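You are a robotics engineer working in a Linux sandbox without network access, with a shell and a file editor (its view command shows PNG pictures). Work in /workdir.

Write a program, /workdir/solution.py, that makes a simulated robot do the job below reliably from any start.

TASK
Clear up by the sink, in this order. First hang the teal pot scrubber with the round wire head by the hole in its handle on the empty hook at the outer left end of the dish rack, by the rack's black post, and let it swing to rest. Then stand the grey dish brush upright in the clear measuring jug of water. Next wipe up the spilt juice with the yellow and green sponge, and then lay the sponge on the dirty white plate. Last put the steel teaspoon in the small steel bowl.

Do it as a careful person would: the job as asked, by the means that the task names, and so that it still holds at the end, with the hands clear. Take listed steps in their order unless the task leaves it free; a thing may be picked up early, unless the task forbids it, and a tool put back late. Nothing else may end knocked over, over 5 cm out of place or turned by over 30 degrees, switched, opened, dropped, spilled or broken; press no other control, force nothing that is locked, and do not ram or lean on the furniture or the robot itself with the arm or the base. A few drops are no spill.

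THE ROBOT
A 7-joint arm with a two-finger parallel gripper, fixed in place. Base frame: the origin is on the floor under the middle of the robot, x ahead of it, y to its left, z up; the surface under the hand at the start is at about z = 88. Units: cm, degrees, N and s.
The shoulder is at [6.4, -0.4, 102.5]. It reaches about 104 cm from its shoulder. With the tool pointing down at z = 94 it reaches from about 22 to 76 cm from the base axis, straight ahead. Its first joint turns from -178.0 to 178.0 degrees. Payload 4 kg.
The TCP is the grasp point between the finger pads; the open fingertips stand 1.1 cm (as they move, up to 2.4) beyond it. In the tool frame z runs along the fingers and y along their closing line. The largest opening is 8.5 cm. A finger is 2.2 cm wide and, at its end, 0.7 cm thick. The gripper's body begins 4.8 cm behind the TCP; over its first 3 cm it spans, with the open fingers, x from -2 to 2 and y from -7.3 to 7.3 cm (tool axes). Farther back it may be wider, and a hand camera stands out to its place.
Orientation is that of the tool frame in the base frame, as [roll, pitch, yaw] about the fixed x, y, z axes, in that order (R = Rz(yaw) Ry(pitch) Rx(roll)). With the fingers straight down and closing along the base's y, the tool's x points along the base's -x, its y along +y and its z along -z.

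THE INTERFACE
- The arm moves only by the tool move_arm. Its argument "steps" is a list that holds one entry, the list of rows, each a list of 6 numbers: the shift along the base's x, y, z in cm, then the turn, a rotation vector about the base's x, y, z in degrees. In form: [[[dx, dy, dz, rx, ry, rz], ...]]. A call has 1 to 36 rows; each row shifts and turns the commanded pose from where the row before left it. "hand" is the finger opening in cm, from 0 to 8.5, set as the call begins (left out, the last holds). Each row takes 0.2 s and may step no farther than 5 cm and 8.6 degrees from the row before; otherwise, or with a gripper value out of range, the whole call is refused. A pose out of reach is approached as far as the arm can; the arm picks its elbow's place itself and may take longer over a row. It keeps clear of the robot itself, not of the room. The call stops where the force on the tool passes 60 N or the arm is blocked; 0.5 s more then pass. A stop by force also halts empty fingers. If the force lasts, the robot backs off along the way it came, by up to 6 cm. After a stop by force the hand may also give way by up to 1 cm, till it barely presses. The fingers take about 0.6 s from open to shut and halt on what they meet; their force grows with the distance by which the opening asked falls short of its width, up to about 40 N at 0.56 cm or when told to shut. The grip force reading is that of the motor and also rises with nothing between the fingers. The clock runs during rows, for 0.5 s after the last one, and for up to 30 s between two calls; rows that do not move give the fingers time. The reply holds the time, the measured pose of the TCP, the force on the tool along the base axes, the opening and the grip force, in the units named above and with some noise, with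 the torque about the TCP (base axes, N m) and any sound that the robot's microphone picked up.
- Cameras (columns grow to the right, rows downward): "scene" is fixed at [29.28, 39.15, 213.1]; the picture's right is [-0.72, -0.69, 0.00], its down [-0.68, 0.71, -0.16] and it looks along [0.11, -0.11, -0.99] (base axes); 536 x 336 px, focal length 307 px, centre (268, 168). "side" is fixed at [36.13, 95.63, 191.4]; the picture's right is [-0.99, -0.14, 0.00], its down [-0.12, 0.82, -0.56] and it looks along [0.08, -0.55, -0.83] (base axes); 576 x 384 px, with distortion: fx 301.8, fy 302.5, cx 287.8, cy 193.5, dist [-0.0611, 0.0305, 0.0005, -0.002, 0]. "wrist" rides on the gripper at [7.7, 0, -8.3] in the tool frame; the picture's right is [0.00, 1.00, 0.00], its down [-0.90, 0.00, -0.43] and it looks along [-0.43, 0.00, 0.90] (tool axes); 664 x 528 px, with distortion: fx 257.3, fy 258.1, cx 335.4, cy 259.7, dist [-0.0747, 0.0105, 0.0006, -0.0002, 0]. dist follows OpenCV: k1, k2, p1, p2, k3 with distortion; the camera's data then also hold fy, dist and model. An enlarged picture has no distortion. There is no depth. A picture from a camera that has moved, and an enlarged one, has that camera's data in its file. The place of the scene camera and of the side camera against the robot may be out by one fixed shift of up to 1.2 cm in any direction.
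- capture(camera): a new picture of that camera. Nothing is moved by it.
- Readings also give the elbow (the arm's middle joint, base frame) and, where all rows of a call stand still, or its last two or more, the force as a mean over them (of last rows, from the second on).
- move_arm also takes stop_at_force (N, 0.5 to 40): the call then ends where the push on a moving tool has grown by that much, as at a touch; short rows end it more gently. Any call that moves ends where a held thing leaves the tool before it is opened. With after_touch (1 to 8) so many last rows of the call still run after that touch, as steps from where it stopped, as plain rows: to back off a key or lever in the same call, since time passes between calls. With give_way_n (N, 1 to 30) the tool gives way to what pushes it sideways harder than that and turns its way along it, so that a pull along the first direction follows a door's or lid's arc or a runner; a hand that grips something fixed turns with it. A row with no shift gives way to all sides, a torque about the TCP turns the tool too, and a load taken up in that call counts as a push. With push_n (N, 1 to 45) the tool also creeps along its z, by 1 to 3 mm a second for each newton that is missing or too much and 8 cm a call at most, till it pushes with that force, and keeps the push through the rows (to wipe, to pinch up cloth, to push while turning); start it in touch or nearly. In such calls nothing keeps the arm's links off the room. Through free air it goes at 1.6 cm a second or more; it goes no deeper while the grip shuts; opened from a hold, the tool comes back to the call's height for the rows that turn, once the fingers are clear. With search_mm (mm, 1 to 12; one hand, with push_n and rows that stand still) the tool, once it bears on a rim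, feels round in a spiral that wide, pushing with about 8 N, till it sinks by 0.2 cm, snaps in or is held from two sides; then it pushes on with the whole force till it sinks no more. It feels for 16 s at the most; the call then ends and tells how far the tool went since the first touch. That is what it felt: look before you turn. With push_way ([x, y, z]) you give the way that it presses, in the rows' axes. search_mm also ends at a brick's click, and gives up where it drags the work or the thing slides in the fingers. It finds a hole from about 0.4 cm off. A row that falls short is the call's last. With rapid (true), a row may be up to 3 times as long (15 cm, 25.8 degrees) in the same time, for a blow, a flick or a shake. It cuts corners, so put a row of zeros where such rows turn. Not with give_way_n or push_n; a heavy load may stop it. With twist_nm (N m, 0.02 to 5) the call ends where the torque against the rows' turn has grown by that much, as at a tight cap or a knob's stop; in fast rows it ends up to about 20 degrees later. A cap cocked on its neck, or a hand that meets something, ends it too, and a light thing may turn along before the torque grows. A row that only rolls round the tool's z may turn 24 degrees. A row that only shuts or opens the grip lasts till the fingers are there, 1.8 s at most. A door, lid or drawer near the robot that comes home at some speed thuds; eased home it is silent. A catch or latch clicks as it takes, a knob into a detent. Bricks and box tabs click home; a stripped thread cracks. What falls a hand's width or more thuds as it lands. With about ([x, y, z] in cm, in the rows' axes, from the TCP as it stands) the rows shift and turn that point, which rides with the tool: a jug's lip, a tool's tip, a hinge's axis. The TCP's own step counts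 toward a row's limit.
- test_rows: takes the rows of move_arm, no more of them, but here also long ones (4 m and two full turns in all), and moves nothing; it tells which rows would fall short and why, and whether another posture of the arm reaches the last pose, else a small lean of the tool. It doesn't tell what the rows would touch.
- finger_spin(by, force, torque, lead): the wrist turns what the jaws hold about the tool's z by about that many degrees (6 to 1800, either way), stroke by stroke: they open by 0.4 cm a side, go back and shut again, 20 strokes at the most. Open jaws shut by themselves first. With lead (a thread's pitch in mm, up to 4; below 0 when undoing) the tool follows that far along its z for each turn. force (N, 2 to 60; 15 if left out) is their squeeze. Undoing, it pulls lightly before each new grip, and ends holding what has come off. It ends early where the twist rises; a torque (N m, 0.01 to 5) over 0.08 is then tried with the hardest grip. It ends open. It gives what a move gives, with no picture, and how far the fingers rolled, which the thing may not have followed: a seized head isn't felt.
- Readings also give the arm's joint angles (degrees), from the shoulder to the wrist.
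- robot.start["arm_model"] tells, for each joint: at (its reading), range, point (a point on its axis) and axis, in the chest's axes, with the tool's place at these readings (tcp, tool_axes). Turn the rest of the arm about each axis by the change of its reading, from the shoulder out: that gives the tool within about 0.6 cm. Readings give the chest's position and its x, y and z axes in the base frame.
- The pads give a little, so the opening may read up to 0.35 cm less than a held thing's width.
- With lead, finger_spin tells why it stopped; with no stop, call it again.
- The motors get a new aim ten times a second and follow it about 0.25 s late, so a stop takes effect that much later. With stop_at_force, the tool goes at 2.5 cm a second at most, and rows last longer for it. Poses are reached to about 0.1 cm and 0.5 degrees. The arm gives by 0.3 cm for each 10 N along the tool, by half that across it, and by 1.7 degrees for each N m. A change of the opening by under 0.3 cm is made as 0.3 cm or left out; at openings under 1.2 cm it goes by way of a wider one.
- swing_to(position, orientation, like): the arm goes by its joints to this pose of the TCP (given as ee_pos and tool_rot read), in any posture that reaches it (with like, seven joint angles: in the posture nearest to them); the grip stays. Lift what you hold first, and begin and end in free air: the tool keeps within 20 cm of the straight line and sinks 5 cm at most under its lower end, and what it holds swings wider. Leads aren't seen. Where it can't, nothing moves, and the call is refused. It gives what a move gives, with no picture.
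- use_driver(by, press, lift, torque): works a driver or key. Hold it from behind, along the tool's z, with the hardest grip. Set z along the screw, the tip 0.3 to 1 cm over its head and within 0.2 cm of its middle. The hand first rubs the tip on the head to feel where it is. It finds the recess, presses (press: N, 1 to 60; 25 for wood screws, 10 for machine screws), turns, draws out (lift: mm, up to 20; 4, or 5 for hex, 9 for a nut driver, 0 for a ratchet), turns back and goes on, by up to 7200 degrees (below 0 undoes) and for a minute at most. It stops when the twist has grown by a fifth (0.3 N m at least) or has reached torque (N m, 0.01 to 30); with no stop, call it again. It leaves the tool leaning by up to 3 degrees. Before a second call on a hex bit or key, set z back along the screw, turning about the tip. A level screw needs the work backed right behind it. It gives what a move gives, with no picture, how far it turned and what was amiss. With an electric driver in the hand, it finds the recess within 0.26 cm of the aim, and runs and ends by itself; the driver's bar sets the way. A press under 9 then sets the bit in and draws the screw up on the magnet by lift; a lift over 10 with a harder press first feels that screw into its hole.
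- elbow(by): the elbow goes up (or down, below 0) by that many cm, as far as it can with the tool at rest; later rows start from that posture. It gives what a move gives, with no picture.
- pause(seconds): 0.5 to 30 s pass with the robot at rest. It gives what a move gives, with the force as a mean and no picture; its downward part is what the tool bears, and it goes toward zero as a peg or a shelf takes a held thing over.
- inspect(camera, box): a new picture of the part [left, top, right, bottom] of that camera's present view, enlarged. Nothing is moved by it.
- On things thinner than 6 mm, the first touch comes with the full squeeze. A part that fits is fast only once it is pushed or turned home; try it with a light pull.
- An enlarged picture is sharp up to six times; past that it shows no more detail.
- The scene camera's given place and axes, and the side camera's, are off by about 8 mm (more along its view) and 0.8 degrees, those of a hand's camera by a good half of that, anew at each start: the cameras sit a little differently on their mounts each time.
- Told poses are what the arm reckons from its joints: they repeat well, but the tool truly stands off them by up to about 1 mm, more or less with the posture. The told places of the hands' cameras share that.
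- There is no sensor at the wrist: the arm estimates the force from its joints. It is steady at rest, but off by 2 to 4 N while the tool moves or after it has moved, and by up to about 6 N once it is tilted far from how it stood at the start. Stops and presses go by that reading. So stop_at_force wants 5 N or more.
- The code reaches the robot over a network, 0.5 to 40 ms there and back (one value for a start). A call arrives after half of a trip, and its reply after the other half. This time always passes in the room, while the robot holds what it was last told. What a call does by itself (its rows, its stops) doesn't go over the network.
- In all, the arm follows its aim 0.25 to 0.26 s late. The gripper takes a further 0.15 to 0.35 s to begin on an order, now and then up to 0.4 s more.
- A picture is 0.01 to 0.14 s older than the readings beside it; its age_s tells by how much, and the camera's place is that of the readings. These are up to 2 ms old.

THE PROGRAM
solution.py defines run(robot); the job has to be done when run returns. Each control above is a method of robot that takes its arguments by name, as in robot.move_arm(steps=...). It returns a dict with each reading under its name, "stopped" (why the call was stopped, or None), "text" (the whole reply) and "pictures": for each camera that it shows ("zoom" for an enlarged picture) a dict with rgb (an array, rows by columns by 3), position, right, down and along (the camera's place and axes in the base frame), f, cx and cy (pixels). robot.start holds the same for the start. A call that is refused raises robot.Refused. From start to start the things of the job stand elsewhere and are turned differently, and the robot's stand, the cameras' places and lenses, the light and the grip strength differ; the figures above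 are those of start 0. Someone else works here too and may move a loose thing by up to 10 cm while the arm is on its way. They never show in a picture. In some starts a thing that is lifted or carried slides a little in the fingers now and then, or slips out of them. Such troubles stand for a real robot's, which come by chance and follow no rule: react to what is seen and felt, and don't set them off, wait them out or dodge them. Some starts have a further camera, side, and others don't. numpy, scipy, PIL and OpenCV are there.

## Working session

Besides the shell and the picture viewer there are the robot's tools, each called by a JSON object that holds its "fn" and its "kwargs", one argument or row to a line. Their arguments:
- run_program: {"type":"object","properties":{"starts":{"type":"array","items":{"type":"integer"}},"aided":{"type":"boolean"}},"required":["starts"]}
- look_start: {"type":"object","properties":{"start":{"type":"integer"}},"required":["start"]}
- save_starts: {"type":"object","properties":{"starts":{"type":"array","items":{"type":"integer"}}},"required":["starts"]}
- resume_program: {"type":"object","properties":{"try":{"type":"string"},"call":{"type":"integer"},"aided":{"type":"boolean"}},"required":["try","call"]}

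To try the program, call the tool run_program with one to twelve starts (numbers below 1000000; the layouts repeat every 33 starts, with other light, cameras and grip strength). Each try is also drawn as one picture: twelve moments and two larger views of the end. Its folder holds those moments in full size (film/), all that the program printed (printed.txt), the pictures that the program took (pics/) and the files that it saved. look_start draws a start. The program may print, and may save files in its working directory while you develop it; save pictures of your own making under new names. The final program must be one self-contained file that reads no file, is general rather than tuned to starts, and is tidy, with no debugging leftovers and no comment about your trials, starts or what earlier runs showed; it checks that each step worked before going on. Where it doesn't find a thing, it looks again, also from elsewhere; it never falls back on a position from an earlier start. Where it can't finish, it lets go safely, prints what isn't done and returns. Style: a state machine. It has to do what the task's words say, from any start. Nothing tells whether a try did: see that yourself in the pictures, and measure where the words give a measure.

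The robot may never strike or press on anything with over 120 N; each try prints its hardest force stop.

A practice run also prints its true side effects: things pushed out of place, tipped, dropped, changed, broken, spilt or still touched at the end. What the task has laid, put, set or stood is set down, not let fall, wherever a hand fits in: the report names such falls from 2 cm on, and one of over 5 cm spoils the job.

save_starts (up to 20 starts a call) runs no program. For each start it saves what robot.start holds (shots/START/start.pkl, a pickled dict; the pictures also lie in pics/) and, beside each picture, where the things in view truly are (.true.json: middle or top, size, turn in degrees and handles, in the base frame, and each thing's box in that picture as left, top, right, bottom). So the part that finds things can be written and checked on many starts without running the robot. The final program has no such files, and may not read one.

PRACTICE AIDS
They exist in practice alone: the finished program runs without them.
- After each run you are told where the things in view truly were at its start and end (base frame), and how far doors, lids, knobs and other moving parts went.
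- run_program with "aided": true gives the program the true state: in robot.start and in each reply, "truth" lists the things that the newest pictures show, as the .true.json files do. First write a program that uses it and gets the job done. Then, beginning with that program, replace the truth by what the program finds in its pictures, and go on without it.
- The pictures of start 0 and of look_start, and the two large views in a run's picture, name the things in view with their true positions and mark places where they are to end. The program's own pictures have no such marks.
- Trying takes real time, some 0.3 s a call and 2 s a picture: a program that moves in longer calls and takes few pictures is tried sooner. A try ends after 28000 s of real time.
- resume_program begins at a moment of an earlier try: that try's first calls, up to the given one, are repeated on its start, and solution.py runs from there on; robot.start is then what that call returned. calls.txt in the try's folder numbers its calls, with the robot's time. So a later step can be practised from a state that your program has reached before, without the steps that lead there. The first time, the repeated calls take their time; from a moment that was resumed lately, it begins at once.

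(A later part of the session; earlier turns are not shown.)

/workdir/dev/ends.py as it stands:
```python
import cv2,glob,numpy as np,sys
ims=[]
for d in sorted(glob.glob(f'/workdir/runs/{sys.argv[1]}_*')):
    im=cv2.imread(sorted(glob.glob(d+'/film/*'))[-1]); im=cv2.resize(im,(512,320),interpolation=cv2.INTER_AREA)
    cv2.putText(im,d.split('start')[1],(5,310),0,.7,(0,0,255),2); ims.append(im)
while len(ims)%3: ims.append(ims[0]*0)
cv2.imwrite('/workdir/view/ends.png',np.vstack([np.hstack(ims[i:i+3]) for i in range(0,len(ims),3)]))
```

View /workdir/view/ends.png

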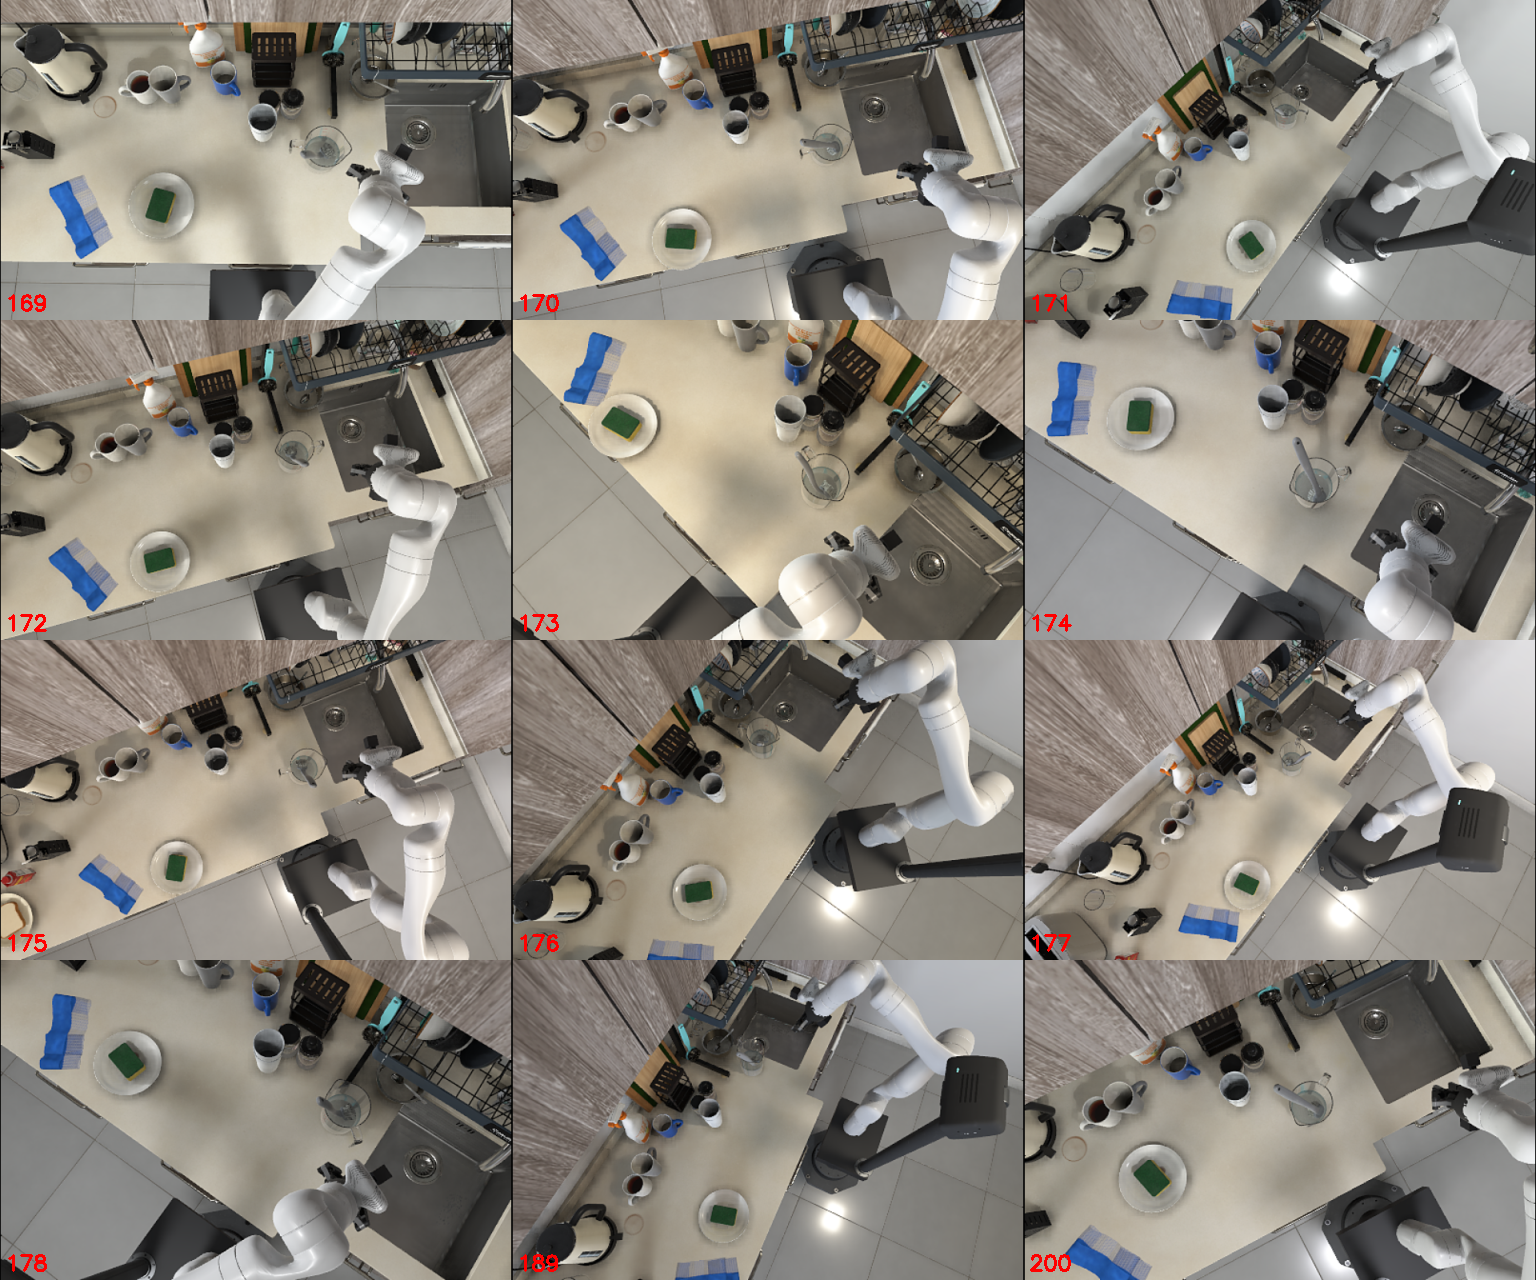

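{"fn": "run_program", "kwargs": {
  "starts": [212,213,214,215,216,217,218,219,220,221,223]
}}

```text
start 212: the program ran to its end; ended at 274 s after 166 calls; force stops 0; side effects: none; picture: runs/064_start212/film.png
truly, at the start (base frame, cm): pot scrubber middle [36.5, 7.9, 89.4], turned 0.0 degrees; can opener hook top [86.0, -2.0, 116.7], turned -90.0 degrees; dish brush middle [62.5, 37.2, 90.0], turned 1.0 degrees; sponge middle [55.0, 29.5, 89.6]; lunch plate middle [54.8, 58.9, 89.0], turned 1.0 degrees; teaspoon middle [29.2, 32.9, 88.7], turned -125.0 degrees; steel bowl middle [81.5, -15.0, 90.7], turned -90.0 degrees; plastic beaker middle [64.5, 19.6, 97.7], turned -90.0 degrees; plastic beaker middle [64.5, 19.6, 94.3], turned -90.0 degrees
truly, at the end (base frame, cm): pot scrubber middle [85.8, -2.0, 105.3], turned 91.0 degrees; can opener hook top [86.0, -2.0, 116.7], turned -90.0 degrees; dish brush middle [51.6, -7.3, 99.8], turned -121.0 degrees; sponge middle [55.0, 58.8, 90.2]; lunch plate middle [54.8, 58.9, 89.0], turned 1.0 degrees; teaspoon middle [81.6, -19.1, 92.0], turned 93.0 degrees; steel bowl middle [81.4, -15.6, 90.7], turned -92.0 degrees; measuring jug middle [51.3, -9.5, 95.2], turned -8.0 degrees; patterned bowl middle [79.6, -15.9, 127.3], turned 94.0 degrees; rice bowl middle [79.6, -11.9, 128.1], turned -66.0 degrees; marbled dish middle [80.3, -21.8, 128.6], turned 96.0 degrees
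truly, parts that move: cutlery drawer slides from 0 (shut) to 420 (open) mm: 0 at the start, 0 to 0 on the way, 0 at the end; spray bottle trigger turns from 0 (shut) to 20 (open) degrees: -0 at the start, -0 to -0 on the way, -0 at the end; tap spout turns from 0 (shut) to 35 (open) degrees: 0 at the start, 0 to 0 on the way, 0 at the end; kettle switch turns from 0 (shut) to 14 (open) degrees: 0 at the start, 0 to 0 on the way, 0 at the end; kettle lid turns from 0 (shut) to 82 (open) degrees: -0 at the start, -0 to -0 on the way, -0 at the end; tap lever turns from 0 (shut) to 48 (open) degrees: 0 at the start, 0 to 0 on the way, 0 at the end

start 213: the program ran to its end; ended at 308 s after 189 calls; force stops 0; side effects: none; picture: runs/064_start213/film.png
truly, at the start (base frame, cm): pot scrubber middle [36.5, 12.9, 89.4], turned 0.0 degrees; can opener hook top [86.0, 3.0, 116.7], turned -90.0 degrees; dish brush middle [62.5, 42.2, 90.0], turned 1.0 degrees; sponge middle [55.0, 34.5, 89.6]; lunch plate middle [39.3, 58.2, 89.0], turned -13.0 degrees; teaspoon middle [29.7, 33.6, 88.7], turned 169.0 degrees; steel bowl middle [81.6, -10.0, 90.7], turned -90.0 degrees; measuring jug middle [54.3, 4.8, 95.2], turned -170.0 degrees; plastic beaker middle [64.5, 24.6, 97.7], turned -90.0 degrees; plastic beaker middle [64.5, 24.6, 94.3], turned -90.0 degrees; salt spoon middle [72.1, 15.7, 97.6], turned -115.0 degrees; sugar jar lid middle [71.7, 22.7, 98.1], turned -90.0 degrees; salt jar lid middle [72.1, 15.7, 98.3], turned -90.0 degrees; sugar jar middle [71.7, 22.7, 93.2], turned -90.0 degrees; salt jar middle [72.1, 15.7, 93.2], turned -90.0 degrees
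truly, at the end (base frame, cm): pot scrubber middle [85.7, 3.0, 105.3], turned 92.0 degrees; can opener hook top [86.0, 3.0, 116.7], turned -90.0 degrees; dish brush middle [55.1, 7.6, 99.9], turned -60.0 degrees; sponge middle [39.3, 58.5, 90.2]; lunch plate middle [39.3, 58.2, 89.0], turned -13.0 degrees; teaspoon middle [81.8, -13.1, 92.0], turned 95.0 degrees; steel bowl middle [81.5, -10.1, 90.7], turned -90.0 degrees; measuring jug middle [54.3, 4.8, 95.2], turned -170.0 degrees; rice bowl middle [79.6, -6.8, 128.1], turned -66.0 degrees; patterned bowl middle [79.6, -10.9, 127.3], turned 94.0 degrees; marbled dish middle [80.3, -16.8, 128.6], turned 96.0 degrees; salt spoon middle [72.1, 15.7, 97.6], turned -115.0 degrees
truly, parts that move: cutlery drawer slides from 0 (shut) to 420 (open) mm: 0 at the start, 0 to 0 on the way, 0 at the end; utensil drawer slides from 0 (shut) to 420 (open) mm: 0 at the start, 0 to 0 on the way, 0 at the end; spray bottle trigger turns from 0 (shut) to 20 (open) degrees: -0 at the start, -0 to -0 on the way, -0 at the end; tea drawer slides from 0 (shut) to 420 (open) mm: 0 at the start, 0 to 0 on the way, 0 at the end; kettle switch turns from 0 (shut) to 14 (open) degrees: 0 at the start, 0 to 0 on the way, 0 at the end; tap spout turns from 0 (shut) to 35 (open) degrees: 0 at the start, 0 to 0 on the way, 0 at the end; tap lever turns from 0 (shut) to 48 (open) degrees: 0 at the start, 0 to 0 on the way, 0 at the end
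pick: the dish brush slipped out of the fingers

start 214: the program ran to its end; ended at 317 s after 192 calls; force stops 0; side effects: none; picture: runs/064_start214/film.png
truly, at the start (base frame, cm): pot scrubber middle [36.5, 17.9, 89.4], turned 0.0 degrees; can opener hook top [86.0, 8.0, 116.7], turned -90.0 degrees; dish brush middle [62.5, 47.2, 90.0], turned 1.0 degrees; sponge middle [55.0, 39.5, 89.6]; lunch plate middle [33.4, 63.5, 89.0], turned -154.0 degrees; teaspoon middle [27.1, 29.8, 88.7], turned -102.0 degrees; steel bowl middle [81.6, -5.0, 90.7], turned -90.0 degrees; plastic beaker middle [64.5, 29.6, 97.7], turned -90.0 degrees; measuring jug middle [51.7, -0.9, 95.2], turned -51.0 degrees; salt spoon middle [72.1, 20.7, 97.6], turned -115.0 degrees; plastic beaker middle [64.5, 29.6, 94.3], turned -90.0 degrees; salt jar lid middle [72.1, 20.7, 98.3], turned -90.0 degrees; sugar jar lid middle [71.7, 27.7, 98.1], turned -90.0 degrees; salt jar middle [72.1, 20.7, 93.2], turned -90.0 degrees; sugar jar middle [71.7, 27.7, 93.2], turned -90.0 degrees
truly, at the end (base frame, cm): pot scrubber middle [85.6, 8.1, 105.3], turned 82.0 degrees; can opener hook top [86.0, 8.0, 116.7], turned -90.0 degrees; dish brush middle [47.8, -0.1, 99.1], turned 5.0 degrees; sponge middle [33.1, 63.3, 90.2]; lunch plate middle [33.4, 63.5, 89.0], turned -154.0 degrees; teaspoon middle [80.7, -6.8, 91.7], turned 103.0 degrees; steel bowl middle [80.8, -4.8, 90.7], turned -87.0 degrees; measuring jug middle [51.7, -0.9, 95.2], turned -51.0 degrees; rice bowl middle [79.6, -1.8, 128.1], turned -66.0 degrees; patterned bowl middle [79.6, -5.9, 127.3], turned 94.0 degrees; marbled dish middle [80.3, -11.8, 128.6], turned 96.0 degrees; salt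 spoon middle [72.1, 20.7, 97.6], turned -115.0 degrees; ribbed glass middle [84.4, -20.0, 130.3], turned -90.0 degrees
truly, parts that move: cutlery drawer slides from 0 (shut) to 420 (open) mm: 0 at the start, 0 to 0 on the way, 0 at the end; utensil drawer slides from 0 (shut) to 420 (open) mm: 0 at the start, 0 to 0 on the way, 0 at the end; spray bottle trigger turns from 0 (shut) to 20 (open) degrees: -0 at the start, -0 to -0 on the way, -0 at the end; tea drawer slides from 0 (shut) to 420 (open) mm: 0 at the start, 0 to 0 on the way, 0 at the end; tap spout turns from 0 (shut) to 35 (open) degrees: 0 at the start, 0 to 0 on the way, 0 at the end; tap lever turns from 0 (shut) to 48 (open) degrees: 0 at the start, 0 to 0 on the way, 0 at the end
pick: the pot scrubber is no longer where it was

start 215: the program ran to its end; ended at 333 s after 206 calls; force stops 0; side effects: none; picture: runs/064_start215/film.png
truly, at the start (base frame, cm): pot scrubber middle [36.5, 17.9, 89.4], turned 0.0 degrees; can opener hook top [86.0, 8.0, 116.7], turned -90.0 degrees; dish brush middle [62.5, 47.2, 90.0], turned 1.0 degrees; sponge middle [55.0, 39.5, 89.6]; lunch plate middle [48.2, 64.5, 89.0], turned -3.0 degrees; teaspoon middle [30.0, 37.6, 88.7], turned -128.0 degrees; steel bowl middle [81.6, -5.0, 90.7], turned -90.0 degrees
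truly, at the end (base frame, cm): pot scrubber middle [85.7, 8.0, 105.3], turned 82.0 degrees; can opener hook top [86.0, 8.0, 116.7], turned -90.0 degrees; dish brush middle [55.9, -4.0, 99.8], turned 138.0 degrees; sponge middle [48.5, 64.8, 90.2]; lunch plate middle [48.2, 64.5, 89.0], turned -3.0 degrees; teaspoon middle [80.0, -7.9, 91.9], turned 64.0 degrees; steel bowl middle [81.1, -4.9, 90.7], turned -91.0 degrees; measuring jug middle [55.8, -2.0, 95.2], turned -5.0 degrees; patterned bowl middle [79.6, -5.9, 127.3], turned 94.0 degrees; marbled dish middle [80.3, -11.8, 128.6], turned 96.0 degrees; rice bowl middle [79.6, -1.8, 128.1], turned -66.0 degrees; tap spout middle [79.2, -29.5, 114.0], turned to 0.0 degrees (shut 0.0, open 35.0); ribbed glass middle [84.4, -20.0, 130.3], turned -90.0 degrees
truly, parts that move: tap spout turns from 0 (shut) to 35 (open) degrees: 0 at the start, 0 to 0 on the way, 0 at the end; cutlery drawer slides from 0 (shut) to 420 (open) mm: 0 at the start, 0 to 0 on the way, 0 at the end; utensil drawer slides from 0 (shut) to 420 (open) mm: 0 at the start, 0 to 0 on the way, 0 at the end; tea drawer slides from 0 (shut) to 420 (open) mm: 0 at the start, 0 to 0 on the way, 0 at the end; kettle switch turns from 0 (shut) to 14 (open) degrees: 0 at the start, 0 to 0 on the way, 0 at the end; spray bottle trigger turns from 0 (shut) to 20 (open) degrees: -0 at the start, -0 to -0 on the way, -0 at the end; tap lever turns from 0 (shut) to 48 (open) degrees: 0 at the start, 0 to 0 on the way, 0 at the end
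stand: the dish brush has slid in the fingers

start 216: the program ran to its end; ended at 268 s after 167 calls; force stops 0; side effects: none; picture: runs/064_start216/film.png
truly, at the start (base frame, cm): pot scrubber middle [36.5, 17.9, 89.4], turned 0.0 degrees; can opener hook top [86.0, 8.0, 116.7], turned -90.0 degrees; dish brush middle [62.5, 47.2, 90.0], turned 1.0 degrees; sponge middle [55.0, 39.5, 89.6]; lunch plate middle [45.0, 67.3, 89.0], turned -92.0 degrees; teaspoon middle [29.3, 35.4, 88.7], turned 15.0 degrees; steel bowl middle [81.5, -5.0, 90.7], turned -90.0 degrees
truly, at the end (base frame, cm): pot scrubber middle [85.7, 8.0, 105.3], turned 89.0 degrees; can opener hook top [86.0, 8.0, 116.7], turned -90.0 degrees; dish brush middle [54.8, 15.9, 99.8], turned -106.0 degrees; sponge middle [45.0, 67.3, 90.2]; lunch plate middle [45.0, 67.3, 89.0], turned -92.0 degrees; teaspoon middle [82.5, -8.6, 92.1], turned 107.0 degrees; steel bowl middle [81.5, -5.0, 90.7], turned -90.0 degrees; patterned bowl middle [79.6, -5.9, 127.3], turned 94.0 degrees; rice bowl middle [79.6, -1.9, 128.1], turned -66.0 degrees; marbled dish middle [80.3, -11.8, 128.6], turned 96.0 degrees; measuring jug middle [52.7, 14.3, 95.2], turned 147.0 degrees; ribbed glass middle [84.4, -20.0, 130.3], turned -90.0 degrees; tap spout middle [79.2, -29.5, 114.0], turned to 0.0 degrees (shut 0.0, open 35.0)
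truly, parts that move: cutlery drawer slides from 0 (shut) to 420 (open) mm: 0 at the start, 0 to 0 on the way, 0 at the end; tap spout turns from 0 (shut) to 35 (open) degrees: 0 at the start, 0 to 0 on the way, 0 at the end; utensil drawer slides from 0 (shut) to 420 (open) mm: 0 at the start, 0 to 0 on the way, 0 at the end; spray bottle trigger turns from 0 (shut) to 20 (open) degrees: -0 at the start, -0 to -0 on the way, -0 at the end; tea drawer slides from 0 (shut) to 420 (open) mm: 0 at the start, 0 to 0 on the way, 0 at the end; kettle switch turns from 0 (shut) to 14 (open) degrees: 0 at the start, 0 to 0 on the way, 0 at the end; tap lever turns from 0 (shut) to 48 (open) degrees: 0 at the start, 0 to 0 on the way, 0 at the end

start 217: the program ran to its end; ended at 331 s after 201 calls; force stops 0; side effects: none; picture: runs/064_start217/film.png
truly, at the start (base frame, cm): pot scrubber middle [36.5, 17.9, 89.4], turned 0.0 degrees; can opener hook top [86.0, 8.0, 116.7], turned -90.0 degrees; dish brush middle [63.5, 59.1, 90.0], turned 89.0 degrees; sponge middle [52.3, 44.9, 89.6]; lunch plate middle [40.9, 65.1, 89.0], turned -109.0 degrees; teaspoon middle [26.2, 28.8, 88.7], turned -84.0 degrees; steel bowl middle [81.6, -5.0, 90.7], turned -90.0 degrees; measuring jug middle [53.2, 8.5, 95.2], turned 6.0 degrees; rice bowl middle [79.6, -1.8, 128.1], turned -66.0 degrees; patterned bowl middle [79.6, -5.9, 127.3], turned 94.0 degrees; marbled dish middle [80.3, -11.8, 128.6], turned 96.0 degrees
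truly, at the end (base frame, cm): pot scrubber middle [85.7, 8.0, 105.3], turned 90.0 degrees; can opener hook top [86.0, 8.0, 116.7], turned -90.0 degrees; dish brush middle [50.7, 10.6, 99.8], turned -64.0 degrees; sponge middle [40.6, 65.2, 90.2]; lunch plate middle [40.9, 65.1, 89.0], turned -109.0 degrees; teaspoon middle [80.7, -6.9, 91.7], turned 87.0 degrees; steel bowl middle [81.6, -5.0, 90.7], turned -90.0 degrees; measuring jug middle [53.2, 8.5, 95.2], turned 6.0 degrees; patterned bowl middle [79.6, -5.9, 127.3], turned 94.0 degrees; rice bowl middle [79.6, -1.8, 128.1], turned -66.0 degrees; marbled dish middle [80.3, -11.8, 128.6], turned 96.0 degrees; ribbed glass middle [84.4, -20.0, 130.3], turned -90.0 degrees; tap spout middle [79.2, -29.5, 114.0], turned to 0.0 degrees (shut 0.0, open 35.0)
truly, parts that move: tap spout turns from 0 (shut) to 35 (open) degrees: 0 at the start, 0 to 0 on the way, 0 at the end; cutlery drawer slides from 0 (shut) to 420 (open) mm: 0 at the start, 0 to 0 on the way, 0 at the end; utensil drawer slides from 0 (shut) to 420 (open) mm: 0 at the start, 0 to 0 on the way, 0 at the end; spray bottle trigger turns from 0 (shut) to 20 (open) degrees: -0 at the start, -0 to -0 on the way, -0 at the end; tea drawer slides from 0 (shut) to 420 (open) mm: 0 at the start, 0 to 0 on the way, 0 at the end; kettle switch turns from 0 (shut) to 14 (open) degrees: 0 at the start, 0 to 0 on the way, 0 at the end; tap lever turns from 0 (shut) to 48 (open) degrees: 0 at the start, 0 to 0 on the way, 0 at the end; right plate cupboard door turns from 0 (shut) to 80 (open) degrees: 0 at the start, 0 to 0 on the way, 0 at the end
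pick: the pot scrubber is no longer where it was

start 218: the program ran to its end; ended at 304 s after 181 calls; force stops 0; side effects: none; picture: runs/064_start218/film.png
truly, at the start (base frame, cm): pot scrubber middle [22.9, -31.5, 89.4], turned -90.0 degrees; can opener hook top [13.0, -81.0, 116.7], turned 180.0 degrees; dish brush middle [52.2, -57.5, 90.0], turned -89.0 degrees; jug top [7.8, -51.3, 88.4], turned -111.0 degrees; sponge middle [44.5, -50.0, 89.6]; lunch plate middle [72.8, -45.1, 89.0], turned -178.0 degrees; teaspoon middle [36.4, -22.1, 88.7], turned -175.0 degrees; steel bowl middle [0.0, -76.6, 90.7], turned 180.0 degrees
truly, at the end (base frame, cm): pot scrubber middle [12.9, -80.7, 105.3], turned 3.0 degrees; can opener hook top [13.0, -81.0, 116.7], turned 180.0 degrees; dish brush middle [9.7, -53.1, 99.7], turned 133.0 degrees; sponge middle [72.8, -45.2, 90.2]; lunch plate middle [72.8, -45.1, 89.0], turned -178.0 degrees; teaspoon middle [3.1, -78.2, 92.0], turned 161.0 degrees; steel bowl middle [0.0, -76.5, 90.7], turned -180.0 degrees; patterned bowl middle [-0.9, -74.6, 127.3], turned 4.0 degrees; rice bowl middle [3.1, -74.6, 128.1], turned -156.0 degrees; marbled dish middle [-6.9, -75.3, 128.6], turned 6.0 degrees; measuring jug middle [7.2, -52.7, 95.2], turned -111.0 degrees
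truly, parts that move: tap spout turns from 0 (shut) to 35 (open) degrees: 0 at the start, 0 to 0 on the way, 0 at the end; cutlery drawer slides from 0 (shut) to 420 (open) mm: 0 at the start, 0 to 0 on the way, 0 at the end; utensil drawer slides from 0 (shut) to 420 (open) mm: 0 at the start, 0 to 0 on the way, 0 at the end; spray bottle trigger turns from 0 (shut) to 20 (open) degrees: -0 at the start, -0 to -0 on the way, -0 at the end; tea drawer slides from 0 (shut) to 420 (open) mm: 0 at the start, 0 to 0 on the way, 0 at the end; kettle switch turns from 0 (shut) to 14 (open) degrees: 0 at the start, 0 to 0 on the way, 0 at the end; tap lever turns from 0 (shut) to 48 (open) degrees: 0 at the start, 0 to 0 on the way, 0 at the end
pick: the teaspoon is no longer where it was

start 219: the program ran to its end; ended at 340 s after 198 calls; force stops 0; side effects: none; picture: runs/064_start219/film.png
truly, at the start (base frame, cm): pot scrubber middle [36.5, 17.9, 89.4], turned 0.0 degrees; can opener hook top [86.0, 8.0, 116.7], turned -90.0 degrees; dish brush middle [57.4, 59.5, 90.0], turned -109.0 degrees; sponge middle [61.9, 40.4, 89.6]; lunch plate middle [34.5, 63.7, 89.0], turned -160.0 degrees; teaspoon middle [30.4, 38.2, 88.7], turned -82.0 degrees; steel bowl middle [81.5, -5.0, 90.7], turned -90.0 degrees
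truly, at the end (base frame, cm): pot scrubber middle [85.6, 8.0, 105.3], turned 91.0 degrees; can opener hook top [86.0, 8.0, 116.7], turned -90.0 degrees; dish brush middle [53.2, 15.0, 99.5], turned -60.0 degrees; sponge middle [34.5, 63.9, 90.2]; lunch plate middle [34.5, 63.7, 89.0], turned -160.0 degrees; teaspoon middle [82.0, -8.3, 92.0], turned 97.0 degrees; steel bowl middle [81.5, -5.1, 90.7], turned -91.0 degrees; patterned bowl middle [79.6, -5.9, 127.3], turned 94.0 degrees; rice bowl middle [79.6, -1.9, 128.1], turned -66.0 degrees; marbled dish middle [80.3, -11.8, 128.6], turned 96.0 degrees; measuring jug middle [55.7, 13.7, 95.2], turned 39.0 degrees; ribbed glass middle [84.4, -20.0, 130.3], turned -90.0 degrees; tap spout middle [79.2, -29.5, 114.0], turned to 0.0 degrees (shut 0.0, open 35.0)
truly, parts that move: tap spout turns from 0 (shut) to 35 (open) degrees: 0 at the start, 0 to 0 on the way, 0 at the end; cutlery drawer slides from 0 (shut) to 420 (open) mm: 0 at the start, 0 to 0 on the way, 0 at the end; utensil drawer slides from 0 (shut) to 420 (open) mm: 0 at the start, 0 to 0 on the way, 0 at the end; tea drawer slides from 0 (shut) to 420 (open) mm: 0 at the start, 0 to 0 on the way, 0 at the end; kettle switch turns from 0 (shut) to 14 (open) degrees: 0 at the start, 0 to 0 on the way, 0 at the end; spray bottle trigger turns from 0 (shut) to 20 (open) degrees: -0 at the start, -0 to -0 on the way, -0 at the end; tap lever turns from 0 (shut) to 48 (open) degrees: 0 at the start, 0 to 0 on the way, 0 at the end

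start 220: the program ran to its end; ended at 291 s after 183 calls; force stops 0; side effects: none; picture: runs/064_start220/film.png
truly, at the start (base frame, cm): pot scrubber middle [36.5, 17.9, 89.4], turned 0.0 degrees; can opener hook top [86.0, 8.0, 116.7], turned -90.0 degrees; dish brush middle [62.5, 47.2, 90.0], turned 1.0 degrees; sponge middle [55.0, 39.5, 89.6]; lunch plate middle [33.4, 59.5, 89.0], turned -90.0 degrees; teaspoon middle [29.8, 39.9, 88.7], turned 26.0 degrees; steel bowl middle [81.5, -5.0, 90.7], turned -90.0 degrees
truly, at the end (base frame, cm): pot scrubber middle [85.8, 8.0, 105.3], turned 89.0 degrees; can opener hook top [86.0, 8.0, 116.7], turned -90.0 degrees; dish brush middle [49.7, 2.5, 99.1], turned -70.0 degrees; sponge middle [33.4, 59.4, 90.2]; lunch plate middle [33.4, 59.5, 89.0], turned -90.0 degrees; teaspoon middle [82.0, -7.3, 91.8], turned 100.0 degrees; steel bowl middle [81.5, -5.0, 90.7], turned -90.0 degrees; measuring jug middle [51.8, 0.4, 95.2], turned 32.0 degrees; patterned bowl middle [79.6, -5.9, 127.3], turned 94.0 degrees; rice bowl middle [79.6, -1.9, 128.1], turned -66.0 degrees; marbled dish middle [80.3, -11.8, 128.6], turned 96.0 degrees; ribbed glass middle [84.4, -20.0, 130.3], turned -90.0 degrees; tap spout middle [79.2, -29.5, 114.0], turned to 0.0 degrees (shut 0.0, open 35.0)
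truly, parts that move: tap spout turns from 0 (shut) to 35 (open) degrees: 0 at the start, 0 to 0 on the way, 0 at the end; cutlery drawer slides from 0 (shut) to 420 (open) mm: 0 at the start, 0 to 0 on the way, 0 at the end; utensil drawer slides from 0 (shut) to 420 (open) mm: 0 at the start, 0 to 0 on the way, 0 at the end; tea drawer slides from 0 (shut) to 420 (open) mm: 0 at the start, 0 to 0 on the way, 0 at the end; kettle switch turns from 0 (shut) to 14 (open) degrees: 0 at the start, 0 to 0 on the way, 0 at the end; tap lever turns from 0 (shut) to 48 (open) degrees: 0 at the start, 0 to 0 on the way, 0 at the end

start 221: the program ran to its end; ended at 301 s after 183 calls; force stops 0; side effects: none; picture: runs/064_start221/film.png
truly, at the start (base frame, cm): pot scrubber middle [36.5, 17.9, 89.4], turned 0.0 degrees; can opener hook top [86.0, 8.0, 116.7], turned -90.0 degrees; dish brush middle [62.5, 47.2, 90.0], turned 1.0 degrees; sponge middle [55.0, 39.5, 89.6]; lunch plate middle [56.4, 65.5, 89.0], turned -161.0 degrees; teaspoon middle [26.6, 48.6, 88.7], turned -77.0 degrees; steel bowl middle [81.5, -5.0, 90.7], turned -90.0 degrees; measuring jug middle [60.2, 0.9, 95.2], turned -162.0 degrees; rice bowl middle [79.6, -1.9, 128.1], turned -66.0 degrees; plastic beaker middle [64.5, 29.6, 97.7], turned -90.0 degrees; salt spoon middle [72.1, 20.7, 97.6], turned -115.0 degrees; patterned bowl middle [79.6, -5.9, 127.3], turned 94.0 degrees
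truly, at the end (base frame, cm): pot scrubber middle [85.7, 8.0, 105.3], turned 87.0 degrees; can opener hook top [86.0, 8.0, 116.7], turned -90.0 degrees; dish brush middle [60.7, 4.3, 99.1], turned -76.0 degrees; sponge middle [56.8, 65.5, 90.2]; lunch plate middle [56.4, 65.5, 89.0], turned -161.0 degrees; teaspoon middle [81.9, -2.2, 91.8], turned -104.0 degrees; steel bowl middle [80.9, -4.6, 90.7], turned -87.0 degrees; patterned bowl middle [79.6, -5.9, 127.3], turned 94.0 degrees; rice bowl middle [79.6, -1.9, 128.1], turned -66.0 degrees; measuring jug middle [60.2, 0.9, 95.2], turned -162.0 degrees; marbled dish middle [80.3, -11.8, 128.6], turned 96.0 degrees; ribbed glass middle [84.4, -20.0, 130.3], turned -90.0 degrees; tap spout middle [79.2, -29.5, 114.0], turned to 0.0 degrees (shut 0.0, open 35.0)
truly, parts that move: tap spout turns from 0 (shut) to 35 (open) degrees: 0 at the start, 0 to 0 on the way, 0 at the end; cutlery drawer slides from 0 (shut) to 420 (open) mm: 0 at the start, 0 to 0 on the way, 0 at the end; utensil drawer slides from 0 (shut) to 420 (open) mm: 0 at the start, 0 to 0 on the way, 0 at the end; spray bottle trigger turns from 0 (shut) to 20 (open) degrees: -0 at the start, -0 to -0 on the way, -0 at the end; tea drawer slides from 0 (shut) to 420 (open) mm: 0 at the start, 0 to 0 on the way, 0 at the end; kettle switch turns from 0 (shut) to 14 (open) degrees: 0 at the start, 0 to 0 on the way, 0 at the end

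start 223: the program ran to its end; ended at 299 s after 182 calls; force stops 0; side effects: none; picture: runs/064_start223/film.png
truly, at the start (base frame, cm): pot scrubber middle [31.5, -7.1, 89.4], turned 0.0 degrees; can opener hook top [81.0, -17.0, 116.7], turned -90.0 degrees; dish brush middle [57.5, 22.2, 90.0], turned 1.0 degrees; sponge middle [50.0, 14.5, 89.6]; lunch plate middle [28.6, 32.7, 89.0], turned -103.0 degrees; teaspoon middle [21.2, 7.4, 88.7], turned -95.0 degrees; steel bowl middle [76.5, -30.0, 90.7], turned -90.0 degrees; measuring jug middle [53.4, -25.9, 95.2], turned -105.0 degrees; plastic beaker middle [59.5, 4.6, 97.7], turned -90.0 degrees; salt spoon middle [67.1, -4.3, 97.6], turned -115.0 degrees; rice bowl middle [74.6, -26.9, 128.1], turned -66.0 degrees; salt jar lid middle [67.1, -4.3, 98.3], turned -90.0 degrees; patterned bowl middle [74.6, -30.9, 127.3], turned 94.0 degrees; plastic beaker middle [59.5, 4.6, 94.3], turned -90.0 degrees; sugar jar lid middle [66.7, 2.7, 98.1], turned -90.0 degrees
truly, at the end (base frame, cm): pot scrubber middle [80.8, -17.1, 105.3], turned 87.0 degrees; can opener hook top [81.0, -17.0, 116.7], turned -90.0 degrees; dish brush middle [50.8, -23.9, 99.1], turned -13.0 degrees; sponge middle [28.7, 33.0, 90.2]; lunch plate middle [28.6, 32.7, 89.0], turned -103.0 degrees; teaspoon middle [76.9, -33.8, 92.0], turned 92.0 degrees; steel bowl middle [76.5, -30.4, 90.7], turned -92.0 degrees; measuring jug middle [53.4, -25.9, 95.2], turned -105.0 degrees; rice bowl middle [74.6, -26.9, 128.1], turned -66.0 degrees; patterned bowl middle [74.6, -30.9, 127.3], turned 94.0 degrees; marbled dish middle [75.3, -36.8, 128.6], turned 96.0 degrees; salt spoon middle [67.1, -4.3,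 97.6], turned -115.0 degrees; salt jar lid middle [67.1, -4.3, 98.3], turned -90.0 degrees; plastic beaker middle [59.5, 4.6, 97.7], turned -90.0 degrees
truly, parts that move: tap spout turns from 0 (shut) to 35 (open) degrees: 0 at the start, 0 to 0 on the way, 0 at the end; cutlery drawer slides from 0 (shut) to 420 (open) mm: 0 at the start, 0 to 0 on the way, 0 at the end; utensil drawer slides from 0 (shut) to 420 (open) mm: 0 at the start, 0 to 0 on the way, 0 at the end; spray bottle trigger turns from 0 (shut) to 20 (open) degrees: -0 at the start, -0 to -0 on the way, -0 at the end; tea drawer slides from 0 (shut) to 420 (open) mm: 0 at the start, 0 to 0 on the way, 0 at the end; tap lever turns from 0 (shut) to 48 (open) degrees: 0 at the start, 0 to 0 on the way, 0 at the end
pick: the pot scrubber slipped out of the fingers
```

```bash
cd /workdir; python dev/ends.py 064
```

```text
(no output)
```

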